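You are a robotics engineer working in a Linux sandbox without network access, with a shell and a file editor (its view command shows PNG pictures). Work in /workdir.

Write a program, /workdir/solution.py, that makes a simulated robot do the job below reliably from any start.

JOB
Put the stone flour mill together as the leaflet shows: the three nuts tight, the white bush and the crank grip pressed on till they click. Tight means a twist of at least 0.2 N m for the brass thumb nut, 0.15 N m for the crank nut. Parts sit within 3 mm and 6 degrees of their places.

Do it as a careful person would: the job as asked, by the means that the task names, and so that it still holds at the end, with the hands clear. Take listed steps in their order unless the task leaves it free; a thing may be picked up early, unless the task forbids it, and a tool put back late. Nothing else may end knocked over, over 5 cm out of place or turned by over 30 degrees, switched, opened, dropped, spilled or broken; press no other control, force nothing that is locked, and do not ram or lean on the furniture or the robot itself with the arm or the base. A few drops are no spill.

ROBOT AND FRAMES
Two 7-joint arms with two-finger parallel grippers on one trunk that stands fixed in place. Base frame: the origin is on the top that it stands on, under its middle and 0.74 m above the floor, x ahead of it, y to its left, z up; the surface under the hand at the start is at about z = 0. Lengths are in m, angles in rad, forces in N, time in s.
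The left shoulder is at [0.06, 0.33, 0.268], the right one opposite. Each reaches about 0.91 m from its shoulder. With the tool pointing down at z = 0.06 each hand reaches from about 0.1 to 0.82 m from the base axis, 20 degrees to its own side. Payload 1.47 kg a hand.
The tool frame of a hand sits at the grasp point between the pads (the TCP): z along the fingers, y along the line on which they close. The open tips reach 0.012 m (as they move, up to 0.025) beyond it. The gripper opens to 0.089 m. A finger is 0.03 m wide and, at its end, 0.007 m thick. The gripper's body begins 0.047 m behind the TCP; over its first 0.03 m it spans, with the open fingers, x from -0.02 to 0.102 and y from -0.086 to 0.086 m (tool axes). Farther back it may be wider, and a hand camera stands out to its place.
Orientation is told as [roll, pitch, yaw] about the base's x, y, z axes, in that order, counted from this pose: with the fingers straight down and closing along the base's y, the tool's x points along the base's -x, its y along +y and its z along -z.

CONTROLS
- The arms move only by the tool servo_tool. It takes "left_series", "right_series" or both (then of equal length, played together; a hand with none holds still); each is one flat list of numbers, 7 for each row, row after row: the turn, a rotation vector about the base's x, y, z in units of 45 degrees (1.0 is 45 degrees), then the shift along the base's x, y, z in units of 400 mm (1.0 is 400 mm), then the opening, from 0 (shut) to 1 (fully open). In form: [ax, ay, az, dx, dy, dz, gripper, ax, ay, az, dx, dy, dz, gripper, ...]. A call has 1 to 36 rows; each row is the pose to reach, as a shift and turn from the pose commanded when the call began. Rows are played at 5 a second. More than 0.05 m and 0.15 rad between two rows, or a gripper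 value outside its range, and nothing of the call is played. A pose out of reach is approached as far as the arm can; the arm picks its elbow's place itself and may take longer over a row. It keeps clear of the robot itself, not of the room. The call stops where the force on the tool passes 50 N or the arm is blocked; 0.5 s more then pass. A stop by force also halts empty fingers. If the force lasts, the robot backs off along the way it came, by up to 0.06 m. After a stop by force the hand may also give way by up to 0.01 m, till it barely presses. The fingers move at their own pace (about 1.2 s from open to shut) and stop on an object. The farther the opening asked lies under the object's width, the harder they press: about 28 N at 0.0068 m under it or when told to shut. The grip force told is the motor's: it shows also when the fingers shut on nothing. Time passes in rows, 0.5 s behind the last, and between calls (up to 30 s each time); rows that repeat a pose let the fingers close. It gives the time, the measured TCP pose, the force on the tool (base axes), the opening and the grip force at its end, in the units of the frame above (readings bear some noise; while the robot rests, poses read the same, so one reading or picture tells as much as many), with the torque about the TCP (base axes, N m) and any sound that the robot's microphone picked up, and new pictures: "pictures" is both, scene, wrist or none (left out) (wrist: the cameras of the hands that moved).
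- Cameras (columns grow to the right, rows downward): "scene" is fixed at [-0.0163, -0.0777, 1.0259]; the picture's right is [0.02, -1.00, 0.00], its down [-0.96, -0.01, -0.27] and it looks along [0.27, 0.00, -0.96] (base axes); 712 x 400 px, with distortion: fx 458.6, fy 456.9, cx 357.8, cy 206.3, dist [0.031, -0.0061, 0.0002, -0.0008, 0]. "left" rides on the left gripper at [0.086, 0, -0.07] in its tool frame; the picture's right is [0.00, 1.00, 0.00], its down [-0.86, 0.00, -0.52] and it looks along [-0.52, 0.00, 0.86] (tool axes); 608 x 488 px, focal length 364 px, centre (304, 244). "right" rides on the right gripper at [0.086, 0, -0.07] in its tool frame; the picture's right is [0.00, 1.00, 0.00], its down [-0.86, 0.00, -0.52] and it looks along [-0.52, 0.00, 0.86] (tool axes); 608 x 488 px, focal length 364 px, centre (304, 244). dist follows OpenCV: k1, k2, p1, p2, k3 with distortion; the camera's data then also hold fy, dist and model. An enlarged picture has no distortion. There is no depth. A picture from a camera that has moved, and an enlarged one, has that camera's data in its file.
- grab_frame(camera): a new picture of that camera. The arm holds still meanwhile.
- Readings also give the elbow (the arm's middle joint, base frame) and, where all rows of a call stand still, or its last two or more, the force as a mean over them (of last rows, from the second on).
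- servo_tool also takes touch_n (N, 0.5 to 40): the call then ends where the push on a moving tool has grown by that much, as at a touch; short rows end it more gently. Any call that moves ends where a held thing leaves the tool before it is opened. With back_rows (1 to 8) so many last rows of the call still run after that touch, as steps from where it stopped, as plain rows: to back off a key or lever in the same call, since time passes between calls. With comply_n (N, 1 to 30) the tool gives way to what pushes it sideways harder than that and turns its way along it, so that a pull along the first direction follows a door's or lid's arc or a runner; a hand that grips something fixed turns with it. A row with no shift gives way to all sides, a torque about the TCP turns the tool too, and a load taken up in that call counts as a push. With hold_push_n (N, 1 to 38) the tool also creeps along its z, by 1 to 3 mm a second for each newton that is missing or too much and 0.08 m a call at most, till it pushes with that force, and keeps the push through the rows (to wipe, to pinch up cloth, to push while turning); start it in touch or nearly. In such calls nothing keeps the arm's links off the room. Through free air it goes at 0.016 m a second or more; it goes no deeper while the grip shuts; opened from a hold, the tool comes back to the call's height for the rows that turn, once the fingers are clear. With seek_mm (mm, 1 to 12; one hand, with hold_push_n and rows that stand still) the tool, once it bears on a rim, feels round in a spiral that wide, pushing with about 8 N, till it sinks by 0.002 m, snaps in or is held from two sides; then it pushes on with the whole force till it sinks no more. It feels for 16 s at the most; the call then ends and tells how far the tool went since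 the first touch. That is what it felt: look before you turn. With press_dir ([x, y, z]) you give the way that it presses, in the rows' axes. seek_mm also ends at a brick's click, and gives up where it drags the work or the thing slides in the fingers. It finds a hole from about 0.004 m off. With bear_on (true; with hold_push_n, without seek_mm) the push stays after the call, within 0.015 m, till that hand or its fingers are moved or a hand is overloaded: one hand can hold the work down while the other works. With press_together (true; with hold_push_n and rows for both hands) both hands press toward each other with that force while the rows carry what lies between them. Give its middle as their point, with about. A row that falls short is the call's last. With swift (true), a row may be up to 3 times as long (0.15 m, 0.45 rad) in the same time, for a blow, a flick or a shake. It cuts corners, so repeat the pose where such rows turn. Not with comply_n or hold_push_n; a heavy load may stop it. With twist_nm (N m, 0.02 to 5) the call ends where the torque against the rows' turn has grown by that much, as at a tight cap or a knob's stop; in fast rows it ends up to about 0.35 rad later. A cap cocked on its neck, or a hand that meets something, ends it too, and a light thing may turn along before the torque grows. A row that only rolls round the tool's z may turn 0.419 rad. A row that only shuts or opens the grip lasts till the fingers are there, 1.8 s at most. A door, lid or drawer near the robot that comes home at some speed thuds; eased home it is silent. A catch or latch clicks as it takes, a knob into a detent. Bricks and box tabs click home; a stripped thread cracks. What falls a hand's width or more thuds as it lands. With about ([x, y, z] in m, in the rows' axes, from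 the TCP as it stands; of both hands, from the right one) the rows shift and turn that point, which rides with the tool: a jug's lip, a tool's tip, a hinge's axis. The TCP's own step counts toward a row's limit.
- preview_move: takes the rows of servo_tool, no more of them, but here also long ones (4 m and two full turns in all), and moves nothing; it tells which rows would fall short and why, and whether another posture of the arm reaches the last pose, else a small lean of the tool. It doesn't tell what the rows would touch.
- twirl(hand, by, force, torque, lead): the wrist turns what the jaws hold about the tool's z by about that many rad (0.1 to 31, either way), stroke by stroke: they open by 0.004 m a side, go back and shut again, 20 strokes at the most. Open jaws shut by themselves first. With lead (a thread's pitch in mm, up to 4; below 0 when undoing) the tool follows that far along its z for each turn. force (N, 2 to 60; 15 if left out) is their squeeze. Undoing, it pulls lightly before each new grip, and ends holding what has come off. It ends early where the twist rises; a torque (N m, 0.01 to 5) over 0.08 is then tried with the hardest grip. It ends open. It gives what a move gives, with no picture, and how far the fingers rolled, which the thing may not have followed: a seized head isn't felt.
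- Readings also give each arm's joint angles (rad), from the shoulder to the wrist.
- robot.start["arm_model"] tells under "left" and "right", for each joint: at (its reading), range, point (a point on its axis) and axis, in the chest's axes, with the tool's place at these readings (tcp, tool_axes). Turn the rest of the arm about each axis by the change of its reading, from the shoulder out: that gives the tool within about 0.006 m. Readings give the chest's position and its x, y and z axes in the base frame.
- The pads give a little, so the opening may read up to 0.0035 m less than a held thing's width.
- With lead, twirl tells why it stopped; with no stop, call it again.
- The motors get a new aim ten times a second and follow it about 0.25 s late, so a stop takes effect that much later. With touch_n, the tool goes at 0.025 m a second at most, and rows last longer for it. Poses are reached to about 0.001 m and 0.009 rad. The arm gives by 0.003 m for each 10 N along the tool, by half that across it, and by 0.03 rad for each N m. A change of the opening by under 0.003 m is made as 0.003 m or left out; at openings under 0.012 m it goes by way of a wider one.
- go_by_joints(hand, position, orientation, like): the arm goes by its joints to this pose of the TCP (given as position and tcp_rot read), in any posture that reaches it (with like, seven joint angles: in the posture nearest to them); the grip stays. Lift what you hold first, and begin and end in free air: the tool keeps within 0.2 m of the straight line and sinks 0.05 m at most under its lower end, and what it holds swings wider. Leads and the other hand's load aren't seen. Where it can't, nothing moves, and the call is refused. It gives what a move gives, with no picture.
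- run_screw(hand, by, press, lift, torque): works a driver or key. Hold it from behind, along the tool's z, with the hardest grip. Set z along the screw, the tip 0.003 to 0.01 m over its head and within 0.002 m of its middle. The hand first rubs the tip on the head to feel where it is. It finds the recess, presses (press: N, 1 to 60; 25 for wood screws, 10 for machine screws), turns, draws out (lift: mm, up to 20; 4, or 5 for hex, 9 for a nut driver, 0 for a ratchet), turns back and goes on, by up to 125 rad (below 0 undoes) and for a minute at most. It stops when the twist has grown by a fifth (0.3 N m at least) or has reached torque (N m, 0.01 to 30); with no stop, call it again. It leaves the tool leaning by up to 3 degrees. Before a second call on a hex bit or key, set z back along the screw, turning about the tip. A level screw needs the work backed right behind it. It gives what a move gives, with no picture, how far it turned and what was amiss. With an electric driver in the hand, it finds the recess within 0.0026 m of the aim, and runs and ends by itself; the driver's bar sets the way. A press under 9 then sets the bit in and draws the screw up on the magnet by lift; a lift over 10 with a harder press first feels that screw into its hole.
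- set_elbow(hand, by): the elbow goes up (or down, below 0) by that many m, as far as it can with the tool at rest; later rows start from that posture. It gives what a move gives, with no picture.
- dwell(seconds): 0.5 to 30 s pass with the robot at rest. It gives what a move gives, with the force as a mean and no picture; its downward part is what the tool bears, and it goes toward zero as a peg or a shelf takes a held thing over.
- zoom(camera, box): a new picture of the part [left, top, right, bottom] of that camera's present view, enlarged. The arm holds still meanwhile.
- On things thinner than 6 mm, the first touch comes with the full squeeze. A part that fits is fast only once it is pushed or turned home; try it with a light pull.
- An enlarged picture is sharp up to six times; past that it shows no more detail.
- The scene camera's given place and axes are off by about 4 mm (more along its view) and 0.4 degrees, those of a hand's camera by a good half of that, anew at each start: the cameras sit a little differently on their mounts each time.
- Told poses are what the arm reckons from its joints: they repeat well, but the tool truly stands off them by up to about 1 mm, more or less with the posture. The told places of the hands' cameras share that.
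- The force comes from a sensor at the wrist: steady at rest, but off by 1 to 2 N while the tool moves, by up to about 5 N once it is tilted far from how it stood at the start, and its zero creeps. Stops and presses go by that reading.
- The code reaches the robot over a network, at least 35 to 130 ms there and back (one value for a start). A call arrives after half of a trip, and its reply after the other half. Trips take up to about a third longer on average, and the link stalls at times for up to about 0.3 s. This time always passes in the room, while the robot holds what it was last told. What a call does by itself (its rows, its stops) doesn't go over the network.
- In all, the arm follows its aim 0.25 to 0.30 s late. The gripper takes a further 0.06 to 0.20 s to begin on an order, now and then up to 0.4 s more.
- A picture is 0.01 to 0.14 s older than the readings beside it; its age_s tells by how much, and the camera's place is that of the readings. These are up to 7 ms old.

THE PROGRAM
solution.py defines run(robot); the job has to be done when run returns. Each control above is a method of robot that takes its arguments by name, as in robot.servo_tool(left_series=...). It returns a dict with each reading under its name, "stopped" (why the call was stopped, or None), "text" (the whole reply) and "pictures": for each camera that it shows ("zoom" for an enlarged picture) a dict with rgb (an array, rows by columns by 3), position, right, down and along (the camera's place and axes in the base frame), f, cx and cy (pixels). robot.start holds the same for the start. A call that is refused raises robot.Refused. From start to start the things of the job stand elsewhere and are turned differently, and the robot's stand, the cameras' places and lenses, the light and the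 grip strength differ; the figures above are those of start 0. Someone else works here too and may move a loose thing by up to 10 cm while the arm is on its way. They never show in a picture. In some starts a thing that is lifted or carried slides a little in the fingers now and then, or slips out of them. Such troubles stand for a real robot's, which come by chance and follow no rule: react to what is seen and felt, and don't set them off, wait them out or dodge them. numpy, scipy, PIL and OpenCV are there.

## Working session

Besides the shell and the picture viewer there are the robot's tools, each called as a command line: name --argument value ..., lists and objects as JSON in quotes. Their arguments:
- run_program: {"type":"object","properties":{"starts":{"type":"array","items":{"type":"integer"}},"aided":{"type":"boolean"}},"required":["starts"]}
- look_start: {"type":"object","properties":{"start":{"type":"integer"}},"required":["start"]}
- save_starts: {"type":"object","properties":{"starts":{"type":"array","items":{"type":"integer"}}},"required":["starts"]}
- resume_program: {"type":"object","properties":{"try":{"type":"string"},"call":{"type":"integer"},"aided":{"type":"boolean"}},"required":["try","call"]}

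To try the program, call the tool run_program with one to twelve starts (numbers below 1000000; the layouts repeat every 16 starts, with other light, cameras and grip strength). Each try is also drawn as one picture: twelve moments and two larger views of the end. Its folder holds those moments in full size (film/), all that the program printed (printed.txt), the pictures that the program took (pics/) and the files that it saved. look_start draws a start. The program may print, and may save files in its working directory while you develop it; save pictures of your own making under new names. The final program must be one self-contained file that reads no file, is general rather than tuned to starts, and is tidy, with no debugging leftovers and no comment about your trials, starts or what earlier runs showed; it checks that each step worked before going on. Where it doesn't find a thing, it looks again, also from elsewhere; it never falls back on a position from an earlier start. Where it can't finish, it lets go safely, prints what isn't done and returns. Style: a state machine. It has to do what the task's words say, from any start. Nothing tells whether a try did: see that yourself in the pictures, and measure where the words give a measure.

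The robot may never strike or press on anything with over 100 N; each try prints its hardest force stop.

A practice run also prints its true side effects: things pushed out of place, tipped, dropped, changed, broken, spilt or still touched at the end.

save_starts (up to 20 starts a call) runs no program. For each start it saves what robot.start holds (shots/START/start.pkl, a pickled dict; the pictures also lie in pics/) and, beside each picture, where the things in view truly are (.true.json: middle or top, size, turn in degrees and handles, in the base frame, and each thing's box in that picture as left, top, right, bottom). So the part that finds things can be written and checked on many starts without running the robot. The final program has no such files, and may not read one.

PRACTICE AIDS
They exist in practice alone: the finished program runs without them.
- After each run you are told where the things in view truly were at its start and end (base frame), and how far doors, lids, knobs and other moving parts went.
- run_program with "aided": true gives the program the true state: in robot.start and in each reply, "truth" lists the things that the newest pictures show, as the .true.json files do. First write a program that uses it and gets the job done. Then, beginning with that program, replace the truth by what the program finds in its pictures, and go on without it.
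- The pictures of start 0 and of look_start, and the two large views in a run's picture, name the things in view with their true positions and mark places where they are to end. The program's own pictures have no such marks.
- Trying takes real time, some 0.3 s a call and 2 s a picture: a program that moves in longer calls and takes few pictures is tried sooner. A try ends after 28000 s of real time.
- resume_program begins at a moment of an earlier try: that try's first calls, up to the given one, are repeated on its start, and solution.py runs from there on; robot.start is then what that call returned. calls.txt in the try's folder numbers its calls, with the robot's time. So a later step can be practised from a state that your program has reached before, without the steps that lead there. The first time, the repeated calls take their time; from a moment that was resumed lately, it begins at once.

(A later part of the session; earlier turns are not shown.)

run_program --starts '[171,163,165,166,170,60,61,62,63,162,164,167]'

```text
start 171: the program ran to its end; ended at 1306 s after 653 calls; force stops 0; side effects: none; picture: runs/044_start171/film.png
truly, at the start (base frame, m): flour drawer middle [0.242, -0.098, 0.017], turned -81.0 degrees; cork pad middle [0.382, -0.035, 0.004], turned -75.0 degrees; bed stone middle [0.615, 0.354, 0.008], turned 162.0 degrees; stone spring middle [0.315, 0.414, 0.008], turned 125.0 degrees; runner stone middle [0.165, 0.257, 0.01], turned -152.0 degrees; stone casing middle [0.296, 0.195, 0.026], turned 91.0 degrees; mill pillar middle [0.473, -0.046, 0.027], turned 66.0 degrees; mill pillar middle [0.217, -0.294, 0.027], turned 147.0 degrees; mill bridge middle [0.467, 0.262, 0.004], turned -86.0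 degrees; grain hopper middle [0.259, 0.106, 0.028], turned 78.0 degrees; hopper lid middle [0.304, -0.231, 0.007], turned -179.0 degrees; drive shaft middle [0.471, 0.017, 0.062], turned -123.0 degrees; mill crank middle [0.462, -0.135, 0.013], turned -45.0 degrees; crank washer middle [0.451, 0.108, 0.003], turned 37.0 degrees; brass thumb nut middle [0.387, -0.262, 0.009], turned -69.0 degrees; brass thumb nut middle [0.184, -0.014, 0.009], turned -47.0 degrees
truly, at the end (base frame, m): mill base middle [0.219, -0.11, 0.06], turned -157.0 degrees; stone spring middle [0.219, -0.11, 0.067], turned 56.0 degrees; stone casing middle [0.219, -0.11, 0.073], turned 53.0 degrees; mill pillar middle [0.269, -0.089, 0.073], turned 43.0 degrees; mill pillar middle [0.169, -0.131, 0.073], turned -161.0 degrees; mill bridge middle [0.219, -0.11, 0.104], turned -157.0 degrees; grain hopper middle [0.219, -0.11, 0.13], turned 70.0 degrees; hopper lid middle [0.219, -0.11, 0.159], turned -141.0 degrees; mill crank middle [0.186, -0.123, 0.188], turned -158.0 degrees; crank washer middle [0.218, -0.11, 0.186], turned -62.0 degrees; brass thumb nut middle [0.169, -0.13, 0.116], turned -128.0 degrees; shaft bush middle [0.219, -0.11, 0.166], turned -100.0 degrees; crank nut middle [0.218, -0.11, 0.197], turned -26.0 degrees; crank grip middle [0.151, -0.137, 0.202], turned -47.0 degrees; warmer pane middle [0.255, -0.67, 0.054], turned -90.0 degrees; heat dial middle [0.137, -0.61, 0.008], turned -65.0 degrees

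start 163: the program ran to its end; ended at 1265 s after 676 calls; force stops 0; side effects: none; picture: runs/044_start163/film.png
truly, at the start (base frame, m): mill base middle [0.353, -0.084, 0.06], turned 114.0 degrees; flour drawer middle [0.298, -0.255, 0.017], turned 88.0 degrees; bed stone middle [0.163, 0.0, 0.008], turned 26.0 degrees; stone spring middle [0.426, 0.22, 0.008], turned 138.0 degrees; runner stone middle [0.493, 0.283, 0.01], turned -140.0 degrees; stone casing middle [0.416, 0.081, 0.026], turned -83.0 degrees; mill pillar middle [0.429, -0.282, 0.027], turned 139.0 degrees; mill pillar middle [0.387, -0.283, 0.027], turned 53.0 degrees; mill bridge middle [0.546, 0.113, 0.004], turned 44.0 degrees; hopper lid middle [0.188, -0.405, 0.007], turned 26.0 degrees; drive shaft middle [0.477, -0.044, 0.062], turned -64.0 degrees; mill crank middle [0.429, -0.221, 0.013], turned 151.0 degrees; crank washer middle [0.204, 0.141, 0.003], turned -126.0 degrees; brass thumb nut middle [0.214, -0.157, 0.009], turned 72.0 degrees; brass thumb nut middle [0.193, -0.084, 0.009], turned -1.0 degrees; shaft bush middle [0.272, -0.398, 0.008], turned -82.0 degrees
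truly, at the end (base frame, m): mill base middle [0.283, -0.057, 0.06], turned 126.0 degrees; flour drawer middle [0.299, -0.045, 0.026], turned 126.0 degrees; stone casing middle [0.283, -0.056, 0.073], turned -63.0 degrees; mill bridge middle [0.283, -0.056, 0.104], turned 125.0 degrees; grain hopper middle [0.283, -0.056, 0.13], turned 20.0 degrees; hopper lid middle [0.283, -0.056, 0.159], turned 86.0 degrees; drive shaft middle [0.283, -0.056, 0.141], turned -63.0 degrees; mill crank middle [0.263, -0.027, 0.189], turned 124.0 degrees; crank washer middle [0.282, -0.056, 0.186], turned -148.0 degrees; brass thumb nut middle [0.252, -0.013, 0.116], turned 26.0 degrees; shaft bush middle [0.283, -0.056, 0.166], turned -23.0 degrees; crank nut middle [0.282, -0.056, 0.197], turned -100.0 degrees; crank grip middle [0.242, 0.004, 0.202], turned -27.0 degrees; corner post middle [0.237, -0.66, 0.073], turned -90.0 degrees; warmer pane middle [0.255, -0.77, 0.054], turned -90.0 degrees; heat dial middle [0.137, -0.71, 0.008], turned -65.0 degrees

start 165: the program ran to its end; ended at 1974 s after 1042 calls; force stops 0; side effects: none; picture: runs/044_start165/film.png
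truly, at the start (base frame, m): mill base middle [0.221, 0.074, 0.06], turned -171.0 degrees; flour drawer middle [0.287, -0.107, 0.017], turned 2.0 degrees; cork pad middle [0.424, -0.14, 0.004], turned 174.0 degrees; bed stone middle [0.354, 0.379, 0.008], turned 152.0 degrees; runner stone middle [0.195, 0.328, 0.01], turned -25.0 degrees; stone casing middle [0.52, 0.075, 0.026], turned -96.0 degrees; mill pillar middle [0.359, -0.095, 0.027], turned 112.0 degrees; mill pillar middle [0.107, 0.006, 0.027], turned -91.0 degrees; mill bridge middle [0.425, 0.103, 0.004], turned 100.0 degrees; grain hopper middle [0.3, -0.335, 0.028], turned 52.0 degrees; hopper lid middle [0.124, -0.219, 0.007], turned -172.0 degrees; drive shaft middle [0.416, -0.008, 0.062], turned -87.0 degrees; mill crank middle [0.341, -0.217, 0.013], turned -9.0 degrees; crank washer middle [0.325, 0.278, 0.003], turned 33.0 degrees; brass thumb nut middle [0.192, -0.224, 0.009], turned 18.0 degrees; brass thumb nut middle [0.316, -0.412, 0.009], turned -12.0 degrees
truly, at the end (base frame, m): mill base middle [0.249, 0.074, 0.06], turned -173.0 degrees; flour drawer middle [0.246, 0.094, 0.026], turned -173.0 degrees; stone casing middle [0.248, 0.075, 0.073], turned -74.0 degrees; mill pillar middle [0.302, 0.081, 0.073], turned 120.0 degrees; mill pillar middle [0.195, 0.068, 0.073], turned -84.0 degrees; mill bridge middle [0.249, 0.074, 0.104], turned 7.0 degrees; grain hopper middle [0.249, 0.074, 0.13], turned 119.0 degrees; hopper lid middle [0.248, 0.074, 0.159], turned -151.0 degrees; mill crank middle [0.213, 0.071, 0.188], turned -174.0 degrees; crank washer middle [0.248, 0.074, 0.186], turned 128.0 degrees; brass thumb nut middle [0.195, 0.068, 0.116], turned 45.0 degrees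; brass thumb nut middle [0.302, 0.081, 0.116], turned 42.0 degrees; shaft bush middle [0.248, 0.074, 0.166], turned 160.0 degrees; crank nut middle [0.247, 0.074, 0.197], turned -8.0 degrees; crank grip middle [0.176, 0.066, 0.202], turned -21.0 degrees; warmer pane middle [0.205, -0.72, 0.054], turned -90.0 degrees

start 166: the program ran to its end; ended at 1433 s after 786 calls; force stops 0; side effects: none; picture: runs/044_start166/film.png
truly, at the start (base frame, m): mill base middle [0.58, -0.131, 0.06], turned 9.0 degrees; flour drawer middle [0.273, -0.432, 0.017], turned -20.0 degrees; cork pad middle [0.386, 0.086, 0.004], turned 108.0 degrees; bed stone middle [0.297, 0.131, 0.008], turned 11.0 degrees; stone spring middle [0.538, 0.024, 0.008], turned -172.0 degrees; runner stone middle [0.16, -0.042, 0.01], turned -32.0 degrees; stone casing middle [0.299, -0.162, 0.026], turned -31.0 degrees; mill pillar middle [0.234, -0.653, 0.027], turned 158.0 degrees; mill pillar middle [0.236, -0.567, 0.027], turned 80.0 degrees; mill bridge middle [0.203, -0.225, 0.004], turned 82.0 degrees; grain hopper middle [0.419, -0.565, 0.028], turned -5.0 degrees; hopper lid middle [0.073, -0.534, 0.007], turned 65.0 degrees; drive shaft middle [0.473, -0.232, 0.062], turned -78.0 degrees; mill crank middle [0.477, -0.429, 0.013], turned -98.0 degrees; crank washer middle [0.511, 0.129, 0.003], turned 140.0 degrees; brass thumb nut middle [0.155, -0.43, 0.009], turned 168.0 degrees
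truly, at the end (base frame, m): mill base middle [0.57, -0.11, 0.06], turned 10.0 degrees; flour drawer middle [0.574, -0.13, 0.026], turned 10.0 degrees; stone casing middle [0.57, -0.11, 0.073], turned -36.0 degrees; mill pillar middle [0.517, -0.12, 0.073], turned -147.0 degrees; mill pillar middle [0.623, -0.101, 0.073], turned 146.0 degrees; mill bridge middle [0.571, -0.11, 0.104], turned 10.0 degrees; grain hopper middle [0.571, -0.11, 0.13], turned 51.0 degrees; hopper lid middle [0.571, -0.11, 0.159], turned -180.0 degrees; drive shaft middle [0.571, -0.11, 0.141], turned 63.0 degrees; mill crank middle [0.606, -0.103, 0.188], turned 10.0 degrees; crank washer middle [0.572, -0.11, 0.186], turned 150.0 degrees; brass thumb nut middle [0.517, -0.12, 0.116], turned 167.0 degrees; brass thumb nut middle [0.623, -0.101, 0.116], turned 32.0 degrees; shaft bush middle [0.571, -0.11, 0.166], turned -74.0 degrees; crank nut middle [0.572, -0.11, 0.197], turned -128.0 degrees; crank grip middle [0.643, -0.097, 0.202], turned -65.0 degrees

start 170: the program ran to its end; ended at 1259 s after 645 calls; force stops 0; side effects: none; picture: runs/044_start170/film.png
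truly, at the start (base frame, m): mill base middle [0.339, 0.04, 0.06], turned 153.0 degrees; flour drawer middle [0.273, -0.085, 0.017], turned -90.0 degrees; cork pad middle [0.482, 0.234, 0.004], turned 94.0 degrees; bed stone middle [0.215, 0.185, 0.008], turned 15.0 degrees; stone spring middle [0.215, 0.013, 0.008], turned 168.0 degrees; runner stone middle [0.455, -0.097, 0.01], turned -6.0 degrees; stone casing middle [0.211, 0.306, 0.026], turned -99.0 degrees; mill pillar middle [0.289, 0.179, 0.027], turned 103.0 degrees; mill pillar middle [0.292, -0.172, 0.027], turned 179.0 degrees; mill bridge middle [0.656, 0.267, 0.004], turned 117.0 degrees; grain hopper middle [0.164, -0.124, 0.028], turned -10.0 degrees; hopper lid middle [0.388, -0.22, 0.007], turned 40.0 degrees; drive shaft middle [0.498, 0.099, 0.062], turned -83.0 degrees; mill crank middle [0.411, -0.322, 0.013], turned 45.0 degrees; crank washer middle [0.37, 0.311, 0.003], turned 136.0 degrees; brass thumb nut middle [0.462, -0.156, 0.009], turned -28.0 degrees
truly, at the end (base frame, m): mill base middle [0.339, 0.039, 0.06], turned 153.0 degrees; stone casing middle [0.338, 0.039, 0.073], turned -141.0 degrees; mill pillar middle [0.291, 0.064, 0.073], turned 91.0 degrees; mill pillar middle [0.387, 0.015, 0.073], turned -163.0 degrees; mill bridge middle [0.339, 0.039, 0.104], turned 153.0 degrees; grain hopper middle [0.339, 0.039, 0.13], turned 22.0 degrees; hopper lid middle [0.339, 0.04, 0.159], turned 56.0 degrees; mill crank middle [0.307, 0.056, 0.189], turned 153.0 degrees; crank washer middle [0.339, 0.04, 0.186], turned 155.0 degrees; brass thumb nut middle [0.387, 0.015, 0.116], turned -37.0 degrees; brass thumb nut middle [0.291, 0.064, 0.116], turned -54.0 degrees; shaft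 bush middle [0.339, 0.04, 0.166], turned 174.0 degrees; crank nut middle [0.338, 0.04, 0.197], turned -55.0 degrees; crank grip middle [0.274, 0.073, 0.202], turned -30.0 degrees; warmer pane middle [0.255, -0.67, 0.054], turned -90.0 degrees; heat dial middle [0.137, -0.61, 0.008], turned -65.0 degrees

start 60: the program ran to its end; ended at 1200 s after 609 calls; force stops 0; side effects: fm lid on the floor; picture: runs/044_start60/film.png
truly, at the start (base frame, m): mill base middle [0.324, -0.069, 0.06], turned -97.0 degrees; flour drawer middle [0.291, -0.469, 0.017], turned 58.0 degrees; cork pad middle [0.179, 0.013, 0.004], turned 72.0 degrees; bed stone middle [0.359, 0.292, 0.008], turned -123.0 degrees; stone spring middle [0.508, 0.127, 0.008], turned 38.0 degrees; runner stone middle [0.67, 0.087, 0.01], turned -133.0 degrees; stone casing middle [0.498, 0.304, 0.026], turned -87.0 degrees; mill pillar middle [0.159, -0.144, 0.027], turned -12.0 degrees; mill pillar middle [0.245, -0.195, 0.027], turned -156.0 degrees; mill bridge middle [0.551, 0.034, 0.004], turned 97.0 degrees; grain hopper middle [0.456, -0.123, 0.028], turned 179.0 degrees; hopper lid middle [0.433, -0.417, 0.007], turned 157.0 degrees; drive shaft middle [0.469, -0.012, 0.062], turned -83.0 degrees; mill crank middle [0.414, -0.254, 0.013], turned -78.0 degrees; crank washer middle [0.307, 0.107, 0.003], turned -93.0 degrees; brass thumb nut middle [0.14, -0.095, 0.009], turned 145.0 degrees
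truly, at the end (base frame, m): mill base middle [0.324, -0.069, 0.06], turned -97.0 degrees; flour drawer middle [0.304, -0.067, 0.026], turned -97.0 degrees; stone casing middle [0.324, -0.069, 0.073], turned -154.0 degrees; mill pillar middle [0.331, -0.016, 0.073], turned 55.0 degrees; mill pillar middle [0.317, -0.123, 0.073], turned -163.0 degrees; mill bridge middle [0.324, -0.069, 0.104], turned -97.0 degrees; grain hopper middle [0.325, -0.07, 0.13], turned 173.0 degrees; hopper lid middle [-1.248, 0.066, -0.733], turned -9.0 degrees; drive shaft middle [0.324, -0.07, 0.141], turned -95.0 degrees; mill crank middle [0.414, -0.254, 0.013], turned -78.0 degrees; crank washer middle [0.307, 0.107, 0.003], turned -93.0 degrees; brass thumb nut middle [0.331, -0.016, 0.116], turned -127.0 degrees; shaft bush middle [0.21, -0.34, 0.008], turned 119.0 degrees; crank nut middle [0.339, 0.052, 0.009], turned 39.0 degrees; crank grip middle [0.404, 0.151, 0.012], turned 153.0 degrees; corner post middle [0.237, -0.66, 0.073], turned -90.0 degrees
not done: the lid is not fitted

start 61: the program ran to its end; ended at 1355 s after 705 calls; force stops 0; side effects: none; picture: runs/044_start61/film.png
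truly, at the start (base frame, m): mill base middle [0.297, 0.095, 0.06], turned -88.0 degrees; flour drawer middle [0.097, -0.114, 0.017], turned -5.0 degrees; cork pad middle [0.143, 0.248, 0.004], turned -101.0 degrees; bed stone middle [0.27, 0.33, 0.008], turned -149.0 degrees; stone spring middle [0.268, 0.2, 0.008], turned 53.0 degrees; runner stone middle [0.262, 0.434, 0.01], turned -168.0 degrees; stone casing middle [0.36, 0.241, 0.026], turned -47.0 degrees; mill pillar middle [0.131, -0.012, 0.027], turned -167.0 degrees; mill pillar middle [0.33, -0.136, 0.027], turned -87.0 degrees; mill bridge middle [0.524, 0.182, 0.004], turned -109.0 degrees; grain hopper middle [0.325, -0.05, 0.028], turned 31.0 degrees; hopper lid middle [0.192, 0.081, 0.007], turned -37.0 degrees; drive shaft middle [0.422, 0.153, 0.062], turned -81.0 degrees; mill crank middle [0.359, -0.23, 0.013], turned 104.0 degrees; crank washer middle [0.477, 0.291, 0.003], turned -90.0 degrees; brass thumb nut middle [0.413, -0.064, 0.009], turned 98.0 degrees
truly, at the end (base frame, m): mill base middle [0.297, 0.095, 0.06], turned -88.0 degrees; flour drawer middle [0.277, 0.095, 0.026], turned -88.0 degrees; stone casing middle [0.297, 0.096, 0.073], turned -75.0 degrees; mill pillar middle [0.299, 0.041, 0.073], turned 120.0 degrees; mill pillar middle [0.295, 0.15, 0.073], turned -70.0 degrees; mill bridge middle [0.298, 0.095, 0.104], turned 92.0 degrees; grain hopper middle [0.298, 0.095, 0.13], turned 33.0 degrees; hopper lid middle [0.297, 0.095, 0.159], turned -170.0 degrees; drive shaft middle [0.297, 0.095, 0.141], turned 85.0 degrees; mill crank middle [0.298, 0.059, 0.188], turned -88.0 degrees; crank washer middle [0.297, 0.095, 0.186], turned 47.0 degrees; brass thumb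 nut middle [0.295, 0.149, 0.116], turned 89.0 degrees; brass thumb nut middle [0.299, 0.041, 0.116], turned -48.0 degrees; shaft bush middle [0.297, 0.095, 0.166], turned -1.0 degrees; crank nut middle [0.297, 0.094, 0.197], turned -115.0 degrees; crank grip middle [0.299, 0.022, 0.202], turned 47.0 degrees

start 62: the program ran to its end; ended at 1278 s after 654 calls; force stops 0; side effects: none; picture: runs/044_start62/film.png
truly, at the start (base frame, m): mill base middle [0.35, -0.088, 0.06], turned -96.0 degrees; flour drawer middle [0.406, -0.312, 0.017], turned 83.0 degrees; cork pad middle [0.312, 0.153, 0.004], turned -38.0 degrees; stone spring middle [0.416, 0.108, 0.008], turned 147.0 degrees; runner stone middle [0.348, 0.262, 0.01], turned -165.0 degrees; stone casing middle [0.46, 0.299, 0.026], turned -32.0 degrees; mill pillar middle [0.369, -0.229, 0.027], turned 133.0 degrees; mill bridge middle [0.575, 0.064, 0.004], turned -159.0 degrees; hopper lid middle [0.337, -0.462, 0.007], turned 39.0 degrees; drive shaft middle [0.457, -0.01, 0.062], turned -106.0 degrees; mill crank middle [0.156, -0.398, 0.013], turned -105.0 degrees; crank washer middle [0.377, 0.088, 0.003], turned 59.0 degrees; brass thumb nut middle [0.302, -0.374, 0.009], turned 86.0 degrees; shaft bush middle [0.447, -0.117, 0.008], turned -33.0 degrees; crank nut middle [0.591, 0.154, 0.009], turned 132.0 degrees; crank grip middle [0.427, 0.19, 0.012], turned -81.0 degrees
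truly, at the end (base frame, m): mill base middle [0.35, -0.088, 0.06], turned -96.0 degrees; flour drawer middle [0.33, -0.086, 0.026], turned -96.0 degrees; stone casing middle [0.35, -0.088, 0.073], turned -83.0 degrees; mill pillar middle [0.345, -0.142, 0.073], turned 157.0 degrees; mill bridge middle [0.35, -0.089, 0.104], turned 84.0 degrees; grain hopper middle [0.351, -0.089, 0.13], turned 98.0 degrees; hopper lid middle [0.35, -0.089, 0.159], turned 108.0 degrees; mill crank middle [0.346, -0.125, 0.188], turned -96.0 degrees; crank washer middle [0.35, -0.09, 0.186], turned -23.0 degrees; brass thumb nut middle [0.344, -0.142, 0.116], turned 101.0 degrees; shaft bush middle [0.35, -0.089, 0.166], turned -10.0 degrees; crank nut middle [0.35, -0.09, 0.197], turned -50.0 degrees; crank grip middle [0.342, -0.162, 0.202], turned -27.0 degrees; corner post middle [0.237, -0.66, 0.073], turned -90.0 degrees; warmer pane middle [0.255, -0.77, 0.054], turned -90.0 degrees; heat dial middle [0.137, -0.71, 0.008], turned -65.0 degrees

start 63: the program ran to its end; ended at 1459 s after 788 calls; force stops 0; side effects: none; picture: runs/044_start63/film.png
truly, at the start (base frame, m): mill base middle [0.197, -0.001, 0.06], turned 178.0 degrees; flour drawer middle [0.4, -0.277, 0.017], turned -79.0 degrees; cork pad middle [0.415, 0.288, 0.004], turned 142.0 degrees; bed stone middle [0.325, 0.262, 0.008], turned -49.0 degrees; stone spring middle [0.215, 0.281, 0.008], turned 70.0 degrees; runner stone middle [0.33, 0.389, 0.01], turned -117.0 degrees; stone casing middle [0.212, 0.135, 0.026], turned 19.0 degrees; mill pillar middle [0.268, -0.095, 0.027], turned -137.0 degrees; mill pillar middle [0.295, -0.327, 0.027], turned -63.0 degrees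; mill bridge middle [0.607, 0.215, 0.004], turned 8.0 degrees; grain hopper middle [0.338, -0.133, 0.028], turned 119.0 degrees; drive shaft middle [0.404, -0.045, 0.062], turned -84.0 degrees; mill crank middle [0.423, 0.093, 0.013], turned 139.0 degrees; crank washer middle [0.294, 0.099, 0.003], turned -86.0 degrees; brass thumb nut middle [0.479, -0.101, 0.009], turned -168.0 degrees; brass thumb nut middle [0.321, -0.001, 0.009], turned -56.0 degrees
truly, at the end (base frame, m): mill base middle [0.197, -0.001, 0.06], turned 178.0 degrees; stone casing middle [0.197, -0.001, 0.073], turned 62.0 degrees; mill pillar middle [0.143, 0.0, 0.073], turned -157.0 degrees; mill bridge middle [0.197, -0.001, 0.104], turned -2.0 degrees; grain hopper middle [0.197, -0.001, 0.13], turned 117.0 degrees; hopper lid middle [0.197, -0.001, 0.159], turned 121.0 degrees; drive shaft middle [0.197, -0.001, 0.141], turned -8.0 degrees; mill crank middle [0.161, 0.0, 0.188], turned 179.0 degrees; crank washer middle [0.197, -0.001, 0.186], turned -13.0 degrees; brass thumb nut middle [0.143, 0.0, 0.116], turned -84.0 degrees; shaft bush middle [0.197, -0.001, 0.166], turned 128.0 degrees; crank nut middle [0.196, -0.001, 0.197], turned -153.0 degrees; crank grip middle [0.124, 0.001, 0.202], turned 47.0 degrees; warmer pane middle [0.255, -0.67, 0.054], turned -90.0 degrees; heat dial middle [0.137, -0.61, 0.008], turned -65.0 degrees; warmer pane middle [0.3, -0.67, 0.054], turned -90.0 degrees

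start 162: the program ran to its end; ended at 1422 s after 698 calls; force stops 0; side effects: none; picture: runs/044_start162/film.png
truly, at the start (base frame, m): mill base middle [0.324, 0.064, 0.06], turned -20.0 degrees; flour drawer middle [0.327, -0.062, 0.017], turned -87.0 degrees; cork pad middle [0.333, 0.209, 0.004], turned -18.0 degrees; bed stone middle [0.446, 0.229, 0.008], turned -96.0 degrees; stone spring middle [0.155, 0.134, 0.008], turned -23.0 degrees; runner stone middle [0.45, -0.051, 0.01], turned -81.0 degrees; stone casing middle [0.198, 0.26, 0.026], turned 26.0 degrees; mill pillar middle [0.134, -0.251, 0.027], turned -5.0 degrees; mill pillar middle [0.144, -0.204, 0.027], turned -9.0 degrees; mill bridge middle [0.48, 0.355, 0.004], turned -73.0 degrees; grain hopper middle [0.12, 0.001, 0.028], turned 83.0 degrees; hopper lid middle [0.374, -0.192, 0.007], turned -28.0 degrees; drive shaft middle [0.471, 0.11, 0.062], turned -66.0 degrees; mill crank middle [0.411, -0.287, 0.013], turned 156.0 degrees; brass thumb nut middle [0.508, -0.298, 0.009], turned 2.0 degrees; brass thumb nut middle [0.161, -0.141, 0.009], turned 153.0 degrees
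truly, at the end (base frame, m): mill base middle [0.324, 0.064, 0.06], turned -20.0 degrees; flour drawer middle [0.316, 0.045, 0.026], turned -20.0 degrees; stone casing middle [0.324, 0.063, 0.073], turned 53.0 degrees; mill pillar middle [0.375, 0.045, 0.073], turned 1.0 degrees; mill bridge middle [0.324, 0.064, 0.104], turned -20.0 degrees; grain hopper middle [0.324, 0.063, 0.13], turned 95.0 degrees; hopper lid middle [0.324, 0.063, 0.159], turned -19.0 degrees; mill crank middle [0.358, 0.051, 0.188], turned -20.0 degrees; crank washer middle [0.325, 0.063, 0.186], turned 171.0 degrees; brass thumb nut middle [0.375, 0.045, 0.116], turned 168.0 degrees; shaft bush middle [0.324, 0.063, 0.166], turned 129.0 degrees; crank nut middle [0.325, 0.063, 0.197], turned -72.0 degrees; crank grip middle [0.393, 0.038, 0.202], turned 169.0 degrees; warmer pane middle [0.255, -0.67, 0.054], turned -90.0 degrees; heat dial middle [0.137, -0.61, 0.008], turned -65.0 degrees; warmer pane middle [0.3, -0.67, 0.054], turned -90.0 degrees

start 164: the program ran to its end; ended at 1571 s after 840 calls; force stops 0; side effects: none; picture: runs/044_start164/film.png
truly, at the start (base frame, m): mill base middle [0.351, 0.034, 0.06], turned -91.0 degrees; flour drawer middle [0.21, -0.175, 0.017], turned -88.0 degrees; cork pad middle [0.244, -0.087, 0.004], turned 160.0 degrees; bed stone middle [0.204, 0.232, 0.008], turned 166.0 degrees; stone spring middle [0.367, 0.357, 0.008], turned 139.0 degrees; runner stone middle [0.301, 0.318, 0.01], turned -53.0 degrees; stone casing middle [0.303, 0.214, 0.026], turned -118.0 degrees; mill pillar middle [0.209, -0.34, 0.027], turned 119.0 degrees; mill pillar middle [0.3, -0.258, 0.027], turned -79.0 degrees;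 mill bridge middle [0.413, 0.24, 0.004], turned -67.0 degrees; hopper lid middle [0.385, -0.365, 0.007], turned -179.0 degrees; drive shaft middle [0.489, 0.081, 0.062], turned -56.0 degrees; mill crank middle [0.4, -0.173, 0.013], turned 34.0 degrees; crank washer middle [0.272, 0.06, 0.003], turned 35.0 degrees; brass thumb nut middle [0.415, -0.25, 0.009], turned 152.0 degrees; crank nut middle [0.193, 0.122, 0.009], turned 42.0 degrees
truly, at the end (base frame, m): mill base middle [0.351, 0.034, 0.06], turned -91.0 degrees; flour drawer middle [0.33, 0.035, 0.026], turned -91.0 degrees; stone casing middle [0.351, 0.034, 0.073], turned -134.0 degrees; mill pillar middle [0.352, 0.088, 0.073], turned -167.0 degrees; mill pillar middle [0.349, -0.02, 0.073], turned -65.0 degrees; mill bridge middle [0.351, 0.035, 0.104], turned -92.0 degrees; grain hopper middle [0.351, 0.035, 0.13], turned 55.0 degrees; hopper lid middle [0.351, 0.034, 0.159], turned -125.0 degrees; drive shaft middle [0.351, 0.034, 0.141], turned 82.0 degrees; mill crank middle [0.35, -0.001, 0.189], turned -91.0 degrees; crank washer middle [0.351, 0.034, 0.186], turned 97.0 degrees; brass thumb nut middle [0.352, 0.088, 0.116], turned 138.0 degrees; brass thumb nut middle [0.35, -0.02, 0.116], turned -176.0 degrees; shaft bush middle [0.351, 0.034, 0.166], turned 52.0 degrees; crank nut middle [0.351, 0.034, 0.197], turned 79.0 degrees; crank grip middle [0.35, -0.038, 0.202], turned 135.0 degrees

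start 167: the program ran to its end; ended at 1383 s after 722 calls; force stops 0; side effects: none; picture: runs/044_start167/film.png
truly, at the start (base frame, m): mill base middle [0.351, -0.073, 0.06], turned -97.0 degrees; bed stone middle [0.202, 0.277, 0.008], turned 52.0 degrees; stone spring middle [0.338, 0.211, 0.008], turned 166.0 degrees; runner stone middle [0.345, 0.139, 0.01], turned -106.0 degrees; stone casing middle [0.227, -0.048, 0.026], turned -55.0 degrees; mill pillar middle [0.476, -0.137, 0.027], turned -95.0 degrees; mill pillar middle [0.388, -0.272, 0.027], turned -179.0 degrees; mill bridge middle [0.421, 0.273, 0.004], turned -88.0 degrees; grain hopper middle [0.445, -0.398, 0.028], turned 116.0 degrees; hopper lid middle [0.293, -0.433, 0.007], turned -123.0 degrees; drive shaft middle [0.449, -0.066, 0.062], turned -82.0 degrees; mill crank middle [0.497, 0.026, 0.013], turned 102.0 degrees; crank washer middle [0.558, 0.068, 0.003], turned -152.0 degrees; brass thumb nut middle [0.348, -0.271, 0.009], turned 173.0 degrees; brass thumb nut middle [0.201, -0.312, 0.009], turned 119.0 degrees; shaft bush middle [0.394, -0.326, 0.008], turned 106.0 degrees
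truly, at the end (base frame, m): mill base middle [0.35, -0.072, 0.06], turned -97.0 degrees; flour drawer middle [0.33, -0.07, 0.026], turned -97.0 degrees; stone casing middle [0.351, -0.072, 0.073], turned -33.0 degrees; mill pillar middle [0.344, -0.126, 0.073], turned -162.0 degrees; mill pillar middle [0.357, -0.019, 0.073], turned -126.0 degrees; mill bridge middle [0.351, -0.073, 0.104], turned -97.0 degrees; grain hopper middle [0.351, -0.072, 0.13], turned 168.0 degrees; hopper lid middle [0.35, -0.073, 0.159], turned -55.0 degrees; drive shaft middle [0.35, -0.073, 0.141], turned 76.0 degrees; mill crank middle [0.346, -0.108, 0.188], turned -97.0 degrees; crank washer middle [0.35, -0.073, 0.186], turned -61.0 degrees; brass thumb nut middle [0.344, -0.126, 0.116], turned 157.0 degrees; brass thumb nut middle [0.357, -0.019, 0.116], turned 116.0 degrees; shaft bush middle [0.35, -0.073, 0.166], turned 143.0 degrees; crank nut middle [0.35, -0.074, 0.197], turned -45.0 degrees; crank grip middle [0.341, -0.145, 0.202], turned 144.0 degrees
```

```bash
cd /workdir/work; python3 sm.py 044 | cut -c1-200 | head -120
```

```text
== 044_start162
  end LEAVE t 1415 real 3735
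== 044_start163
  c206 t373 f083 pillar: it stuck 4 mm from its seat
  end LEAVE t 1259 real 3108
== 044_start164
  c73 t141 f017 !! call 77 servo_tool {'stopped in row 4 (left hand)': 'the held thing left the tool; the commanded pose is now the measured one'}
  c73 t141 f017 drawer: could not pick it up: it did not come along
  c79 t151 f017 drawer: the drawer is not where it was
  c415 t832 f131 hopper: could not pick it up: the jaws closed to 0 mm
  c419 t842 f131 hopper: the hopper is not where it was
  c732 t1397 f248 crank grip: it stuck 6 mm from its seat
  end LEAVE t 1565 real 3871
== 044_start165
  c495 t1009 f186 !! call 499 servo_tool {'stopped in row 4 (right hand)': 'the held thing left the tool; the commanded pose is now the measured one'}
  c495 t1009 f186 crank: could not pick it up: it did not come along
  c501 t1019 f186 crank: the crank is not where it was
  c637 t1255 f230 !! call 639 go_by_joints {'heard': 'thud', 'stopped (left hand)': 'the held thing left the tool; the commanded pose is now the measured one'}
  c637 t1255 f230 crank nut: could not bring it over the mill and measure both: the left hand did not get there
  c640 t1260 f230 crank nut: the crank nut is not where it was
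  c774 t1486 f268 !! call 776 go_by_joints {'heard': 'thud', 'stopped (left hand)': 'the held thing left the tool; the commanded pose is now the measured one'}
  c774 t1486 f268 crank nut: could not put it on a free spot of the table: the left hand did not get there
  c777 t1491 f268 crank nut: the crank nut is not where it was
  c934 t1797 f316 crank grip: the crank grip is not where it was
  end LEAVE t 1968 real 4321
== 044_start166
  c45 t100 f007 cork pad: the cork pad is not where it was
  c157 t288 f051 !! call 161 servo_tool {'stopped in row 4 (right hand)': 'the held thing left the tool; the commanded pose is now the measured one'}
  c157 t288 f051 runner stone: could not pick it up: it did not come along
  c163 t298 f051 runner stone: the runner stone is not where it was
  c284 t506 f096 !! call 288 servo_tool {'stopped in row 4 (right hand)': 'the held thing left the tool; the commanded pose is now the measured one'}
  c284 t506 f096 bridge: could not pick it up: it did not come along
  c290 t514 f096 bridge: the bridge is not where it was
  c734 t1356 f247 crank grip: it stuck 13 mm from its seat
  end LEAVE t 1427 real 3469
== 044_start167
  c503 t970 f186 !! call 504 servo_tool {'heard': 'thud', 'stopped in row 6 (right hand)': 'the held thing left the tool; the commanded pose is now the measured one'}
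  c503 t970 f186 washer: could not bring it over the mill and measure both: the right hand did not get there
  c505 t973 f186 washer: the washer is not where it was
  end LEAVE t 1376 real 3549
== 044_start170
  end LEAVE t 1252 real 3218
== 044_start171
  end LEAVE t 1300 real 3132
== 044_start60
  c133 t248 f047 !! call 135 go_by_joints {'heard': 'thud', 'stopped (left hand)': 'the held thing left the tool; the commanded pose is now the measured one'}
  c133 t248 f047 runner stone: could not bring it over the mill and measure both: the left hand did not get there
  c136 t253 f047 runner stone: the runner stone is not where it was
  c185 t341 f058 !! call 189 servo_tool {'stopped in row 4 (left hand)': 'the held thing left the tool; the commanded pose is now the measured one'}
  c185 t341 f058 runner stone: could not pick it up: it did not come along
  c191 t350 f058 runner stone: the runner stone is not where it was
  c469 t887 f154 !! call 471 go_by_joints {'heard': 'thud', 'stopped (right hand)': 'the held thing left the tool; the commanded pose is now the measured one'}
  c469 t887 f154 lid: could not bring it over the mill and measure both: the right hand did not get there
  c471 t892 f154 !! call 472 dwell {'heard': 'thud, thud'}
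  c472 t893 f154 lid: the lid is not where it was
  c472 t893 f154 lid: not found: lid
  c607 t1169 f154 not done: the lid is not fitted
  end LEAVE t 1169 real 1886
== 044_start61
  c474 t912 f168 crank: could not pick it up: the jaws closed to 0 mm
  c478 t920 f168 crank: the crank is not where it was
  end LEAVE t 1349 real 3200
== 044_start62
  end LEAVE t 1271 real 3181
== 044_start63
  c49 t102 f008 cork pad: it stuck 23 mm from its seat
  c166 t300 f060 runner stone: the runner stone is not where it was
  c370 t709 f120 !! call 374 servo_tool {'stopped in row 4 (left hand)': 'the held thing left the tool; the commanded pose is now the measured one'}
  c370 t709 f120 brass nut: could not pick it up: it did not come along
  c376 t717 f120 brass nut: the brass nut is not where it was
  c424 t800 f129 !! call 430 servo_tool {'stopped in row 1 (left hand)': 'the held thing left the tool; the commanded pose is now the measured one'}
  c596 t1120 f211 !! call 612 servo_tool {'stopped in row 3 (left hand)': 'the held thing left the tool; the commanded pose is now the measured one'}
  end LEAVE t 1454 real 3417
```

```bash
cd /workdir/work; cat slips.py | head -30; cat drops.py | head -30; ./lg 044_start60 460 473 220; sed -n 466,473p ../runs/044_start60/calls.txt | cut -c1-400
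```

```text
import re, glob, sys, numpy as np
num = lambda s: np.array(s.split(), float)
for f in sorted(sum((glob.glob('/workdir/runs/%s_start*/log.txt' % r) for r in sys.argv[1:]), [])):
    L = open(f).read().split('\n'); jam = False
    for i, l in enumerate(L):
        if l.startswith('GRASP'): jam = False
        if 'it stuck' in l: jam = True
        if l.startswith('ALIGN'):
            fits = []
            for k in L[i + 1:i + 6]:
                m = re.match(r'\s+fit (\d+) (.{12}) d \[(.*?)\] turn \[(.*?)\] share (\S+)', k)
                if m and m[2].strip() != 'base': fits.append(m)
                elif m or not k.startswith(' '): break
            if not fits: continue
            m = max(fits, key=lambda m: float(m[5])); d, t = num(m[3]), num(m[4])
            ray = np.array([-0.72, 0, 0.69]); perp = d @ (0.69, 0, 0.72)
            if abs(perp) > 0.6 or np.abs(t).max() > 2.5 or abs(d @ ray) > 2:
                nxt = next((k for k in L[i:] if k.startswith('    -- ') or 'askew' in k), '')
                print(f.split('/')[3], m[1], m[2], 'JAM' if jam else '   ', 'perp %.1f ray %.1f' % (perp, d @ ray), 'turn', t, m[5], len(fits), '|', re.sub(r'\s+', ' ', nxt)[:34])
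import re, glob, sys, collections
tot=collections.Counter()
for f in sorted(sum((glob.glob('/workdir/runs/%s_start*/log.txt' % r) for r in sys.argv[1:]), [])):
    L = open(f).read().split('\n'); state=kind=None; t0=0
    done = not any(l.startswith(('not done','DEV')) for l in L)
    for i,l in enumerate(L):
        m=re.match(r'([A-Z_]+)  \[call (\d+) t (\d+)',l)
        if m:
            state=m[1]; t=int(m[3])
            if state=='GRASP': t0=t
        m=re.match(r'  errand (.*) (left|right) from (\[.*?\])',l)
        if m: kind=m[1]; frm=m[3]
        if 'left the tool' in l:
            nxt=next((k for k in L[i:] if k.startswith('  errand')),'')
            print(f.split('/')[3], kind, state, t-t0, re.sub(r'\s+',' ',l)[:36], '| from', frm, '|', re.sub(r'\s+',' ',nxt)[8:70], done)
            tot[state]+=1
print(tot)
GRASP [call 465 t 881 real 1332]
 fit 153 lid d [ 0.18 -0.3 0. ] yaw -0. share 0.82 n 463
 fit 154 lid d [ 0.04 0. -0.03] yaw share 0.82 n 463
 width 58.7 F [ 0.3 -0.2 0.1] grip 25.4 off [ 0.17 -0.02 0.19]
ALIGN [call 469 t 887 real 1346]
 !! call 471 go_by_joints {'heard': 'thud', 'stopped (right hand)': 'the held thing left the tool; the commanded pose is now the measured one'}
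lid: could not bring it over the mill and measure both: the right hand did not get there
RECOVER [call 471 t 892 real 1356]
 !! call 472 dwell {'heard': 'thud, thud'}
SEARCH [call 472 t 893 real 1358]
lid: the lid is not where it was
SURVEY [call 472 t 893 real 1358]
lid: not found: lid
 cpu 28.1
466 883.5 s servo_tool
467 885.5 s servo_tool
468 885.6 s zoom
469 887.1 s servo_tool
470 889.3 s servo_tool
471 891.6 s go_by_joints
472 892.7 s dwell
473 894.0 s servo_tool
```

```bash
cd /workdir/work; sed -n 1,257p src/d_arm.py
```

```text
# ---------------------------------------------------------------- the arms

OPEN = 0.0888
DOWN = np.diag([-1.0, 1.0, -1.0])
MOUNT = Pose((0.0855, 0.0, -0.0695), turned((0.0, -0.5436, 0.0)) @ about_z(math.pi / 2))
SIDES = ("left", "right")
UPPER_ARM, FOREARM, ELBOW_SET, WRIST, WRIST_OFFSET = 0.2977, 0.3512, 0.2225, 0.247, 0.076
LINK_RADIUS = 0.055


class Trouble(Exception):
    """A step did not go as it should; the state machine decides what comes next."""


def hand_pose(p, yaw, pitch=0.0):
    """A tool pose with the fingers down, pitched about the line on which they close."""
    return Pose(p, about_z(yaw) @ turned((0.0, pitch, 0.0)) @ DOWN)


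def tip_length(opening):
    """How far the finger tips reach beyond the TCP."""
    return math.sqrt(0.055 ** 2 - (0.035465 - (OPEN - opening) / 2) ** 2) - 0.030


def line(start, goal, step=0.04, turn=0.13):
    """Rows from one pose straight to another."""
    swing = turn_of(goal.R @ start.R.T)
    count = max(1, math.ceil(np.linalg.norm(goal.p - start.p) / step), math.ceil(np.linalg.norm(swing) / turn))
    return [Pose(start.p + (goal.p - start.p) * share, turned(swing * share) @ start.R)
            for share in np.arange(1, count + 1) / count]


def path(start, legs):
    """Rows along several legs, each a goal with the length of its rows."""
    rows = []
    for goal, step in legs:
        rows += line(rows[-1] if rows else start, goal, step)
    return rows


def fingers(opening):
    """The two fingers as solids in the tool's frame."""
    half, tip = opening / 2 / MM, tip_length(opening) / MM
    return [Box(-15, 15, side * half, side * (half + thick), tip - high, tip - low)
            for side in (-1, 1) for thick, low, high in ((7.3, 0, 11), (14, 11, 58))]


def hand_body(opening):
    """The rest of the gripper, its camera and the wrist as solids in the tool's frame."""
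    half, tip = opening / 2 / MM, tip_length(opening) / MM
    knuckle = min(86, half + 50)
    return [Box(-19, 19, -half - 25, half + 25, -70, tip - 58), Box(-27, 27, -50, 50, -100, -47),
            Box(-19, 19, -knuckle, knuckle, -100, -min(35 + 0.6 * half, 58)), Box(-38, 38, -50, 50, -160, -100),
            Box(27, 103, -17, 17, -100, -62), Box(-56, -35, -25, 25, -118, -78), Box(-46, 46, -46, 46, -300, -160)]


def finger_lines(opening):
    """The straight edges of the fingers that their own camera sees."""
    half, tip = opening / 2 / MM, tip_length(opening) / MM - 1.25
    lines = []
    for s in (-1, 1):
        lines += [[(-10, s * half, tip), (10, s * half, tip)],
                  [(-14, s * half, tip - 5), (-14, s * half, tip - 32)],
                  [(15, s * (half + 6.95), tip - 5), (15, s * (half + 6.95), tip - 16)]]
    return [Wire(points, closed=False) for points in lines]


def camera_mount(pictures):
    """How a camera sits on its hand, from where its pictures show the open fingers."""
    freedom = Freedom((8 * MM,) * 3, (5 * MM,) * 3 + (0.003,) * 3, pivot=MOUNT.p)
    mounts = [fit_model(finger_lines(OPEN), Pose(), [View(picture, MOUNT)], freedom).pose.inverse for picture in pictures]
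    shift = np.median([mount.p for mount in mounts], axis=0)
    return min(mounts, key=lambda mount: np.linalg.norm(mount.p - shift)) @ MOUNT


class Arm:
    """One arm: its latest readings, the pose it was last told, what it holds, and its camera."""

    def __init__(self, robot, side):
        self.robot, self.side = robot, side
        self.sign = 1 if side == "left" else -1
        self.model = {name: np.array(value, float) for name, value in robot.start["arm_model"][side].items()}
        self.chest = np.array(robot.start["chest position"], float)
        self.shoulder = self.chest + self.model["point"][0]
        self.parking = hand_pose(self.shoulder * (1, 1, 0) + (0.02, self.sign * 0.42, 0.35), -self.sign * TURN / 4)
        self.mount, self.lens, self.grey = MOUNT, robot.start["pictures"][side], None
        self.opening = self.gripped = OPEN
        self.load = self.in_hand = self.retreat = None
        self.clicks = 0
        self.note(robot.start)
        self.aim = self.tool

    def note(self, reply):
        def reading(name):
            return np.array(reply[f"{self.side}_{name}"], float)

        self.tool = Pose(reading("position"), Rotation.from_euler("xyz", reading("tcp_rot")).as_matrix() @ DOWN)
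        self.force, self.joints = reading("wrist_force"), reading("joint angles")
        self.width, self.squeeze = float(reading("gripper_width")), float(reading("gripper_force"))
        self.clicks += any(sound in str(reply.get("heard")) for sound in ("snap", "click"))
        self.reply = reply
        if self.load:
            self.load.pose = self.tool @ self.in_hand

    @property
    def laden(self):
        """Whether the jaws still stand at the width of the part that they took."""
        return self.load is not None and self.width > self.gripped - 3 * MM

    @property
    def spine(self):
        """Points along the arm from its foot to its wrist."""
        return np.vstack([np.linspace(self.shoulder * (1, 1, 0), self.shoulder, 9), self.frames(self.joints)[1]])

    # -- posture

    def posture(self, pose):
        """The joint angles that reach a pose with the elbow straight up, and the spare reach."""
        hub, z = pose((0.0, 0.0, -WRIST)) - self.shoulder, pose.R[:, 2]
        forearm = unit(hub * (1, 1, 0))
        for _ in range(6):
            offset = unit(forearm - (forearm @ z) * z)
            x, y, up = hub - WRIST_OFFSET * offset
            bearing, out = math.atan2(y, x), math.hypot(x, y)
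            span = math.hypot(out, up)
            bend = (UPPER_ARM ** 2 + span ** 2 - FOREARM ** 2) / (2 * UPPER_ARM * span)
            upper = math.atan2(up, out) + math.acos(min(max(bend, -1), 1))
            fore = math.atan2(up - UPPER_ARM * math.sin(upper), out - UPPER_ARM * math.cos(upper)) - ELBOW_SET
            forearm = np.array([math.cos(fore) * math.cos(bearing), math.cos(fore) * math.sin(bearing), math.sin(fore)])
        across = np.array([-math.sin(bearing), math.cos(bearing), 0.0])
        roll = angle_about(forearm, across, cross(forearm, z))
        wind = angle_about(z, offset, pose.R[:, 0])
        joints = np.array([-self.sign * bearing, 1.392 - upper, 0.0, 0.1815 + upper - fore, -self.sign * roll,
                           math.acos(min(max(forearm @ z, -1), 1)), -self.sign * wind])
        return joints, UPPER_ARM + FOREARM - 5 * MM - span

    def frames(self, joints):
        """The tool's pose at these joint angles, and points along the arm from the shoulder to the wrist."""
        pose, points = Pose(self.chest), []
        for point, R in zip(self.model["point"], turned(self.model["axis"] * (joints - self.model["at"])[:, None])):
            points.append(pose(point))
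            pose = pose @ Pose(point - R @ point, R)
        links = np.vstack([np.linspace(points[a], points[b], 6)[1:] for a, b in ((1, 3), (3, 4))])
        return pose @ Pose(self.model["tcp"], self.model["tool_axes"].T), links

    def swing(self, start, goal):
        """What the arm passes through when its joints turn evenly from one posture to another."""
        count = 3 + int(np.abs(goal - start) @ (20, 15, 10, 15, 8, 8, 3))
        return [self.frames(joints) for joints in np.linspace(start, goal, count)]

    def wound(self, pose, angle):
        """A pose with the fingers down, turned till the last joint stands at this angle."""
        return pose.spun(self.sign * (angle - self.posture(pose)[0][6]))

    def within_reach(self, pose):
        inward = unit((self.shoulder - pose.p) * (1, 1, 0))
        for _ in range(60):
            if self.posture(pose)[1] >= 0.008:
                break
            pose = pose.shifted(0.004 * inward)
        return pose

    # -- motion

    def series(self, rows):
        values, turn = [], np.zeros(3)
        for pose in rows:
            short = turn_of(pose.R @ self.aim.R.T)
            turn = short if np.linalg.norm(short - turn) < math.pi else short - TURN * unit(short)
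            values += [*turn / (math.pi / 4), *(pose.p - self.aim.p) / 0.4, min(max(self.opening / OPEN, 0.0), 1.0)]
        return [float(value) for value in values]

    def servo(self, rows, **options):
        self.note(self.robot.servo_tool(**{f"{self.side}_series": self.series(rows)}, pictures="none", **options))

    def arrived(self, goal):
        """Tells whether the tool got to where it was sent, and keeps track of the pose it was told."""
        off, twist, load = self.tool.p - goal.p, turn_of(self.tool.R @ goal.R.T), np.linalg.norm(self.force)
        there = np.linalg.norm(off) < (4 + 0.4 * load) * MM and np.linalg.norm(twist) < 0.04
        there, trust = there and not self.reply["stopped"], 0.15 * (load < 4)
        self.aim = Pose(goal.p + trust * off, turned(trust * twist) @ goal.R) if there else self.tool
        return there

    def play(self, rows, **options):
        """Plays rows and tells whether all of them were reached."""
        while rows:
            now, rows = rows[:36], rows[36:]
            self.servo(now, **options)
            if not self.arrived(now[-1]):
                return False
        return True

    def move(self, goal, step=0.04, **options):
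        """Goes straight to a pose and comes to rest there."""
        return self.play(line(self.aim, goal, step) + [goal], **options)

    def roll(self, angle, step=0.4, **options):
        """Turns the tool clockwise about its own axis, once the jaws are at their opening."""
        angles = np.linspace(0, angle, 1 + math.ceil(abs(angle) / step))
        return self.play([self.aim @ flat(0, 0, yaw=part) for part in angles], **options)

    def wind_to(self, angle):
        """Rolls till the last joint stands at this angle, counted clockwise."""
        return self.roll(angle + self.sign * self.joints[6])

    def set_opening(self, opening):
        self.opening = opening
        self.play([self.aim])

    def shut_on(self, width=None):
        """Shuts the jaws, and makes sure that they hold something, of this width if one is given."""
        self.set_opening(0.0)
        if self.squeeze < 20:
            self.play([self.aim] * 3)
        width = width or max(self.width, 4.5 * MM)
        if abs(self.width - width) > 2.5 * MM:
            raise Trouble(f"the jaws closed to {self.width / MM:.0f} mm")
        self.gripped = width

    def swing_to(self, goal, joints):
        """Goes by the joints to a pose and posture, or else along the same way in rows."""
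        orientation = Rotation.from_matrix(goal.R @ DOWN).as_euler("xyz")
        try:
            self.note(self.robot.go_by_joints(hand=self.side, position=goal.p.tolist(),
                                              orientation=orientation.tolist(), like=joints.tolist()))
        except self.robot.Refused:
            stops = [tool for tool, _ in self.swing(self.joints, joints)[1:-1]] + [goal]
            return self.play(path(self.aim, [(stop, 0.04) for stop in stops]))
        return self.arrived(goal)

    def twirl(self, by, torque):
        """Screws on what lies between the jaws, and tells whether the torque was reached."""
        self.note(self.robot.twirl(hand=self.side, by=by, torque=torque, lead=THREAD / MM))
        self.aim, self.opening = self.tool, self.width
        return "torque" in str(self.reply["stopped"])

    def back_off(self):
        """Opens the jaws a little and goes back to the free pose that the tool came from."""
        goal, self.retreat, self.opening = self.retreat, None, min(self.width + 0.016, OPEN)
        self.play([self.aim] + line(self.aim, Pose(goal.p, self.aim.R), 0.012))

    def lean(self, force):
        """Presses straight down till something clicks, making up for the arm's give."""
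        outward, start = unit((self.aim.p - self.shoulder) * (1, 1, 0)), self.aim
        clicks = self.clicks
        for _ in range(16):
            more = min(force + 2 - self.force[2], 4)
            goal = self.aim.shifted(MM * (0.12 * self.force * (1, 1, 0) - more * (0.45 * UP + 0.2 * outward)))
            self.servo([goal])
            self.aim = self.tool if self.reply["stopped"] else goal
            sunk = start.p[2] - self.tool.p[2]
            if self.clicks > clicks or self.reply["stopped"] or self.force[2] > force or sunk > 6 * MM:
                break
        self.move(start, 4 * MM)
```

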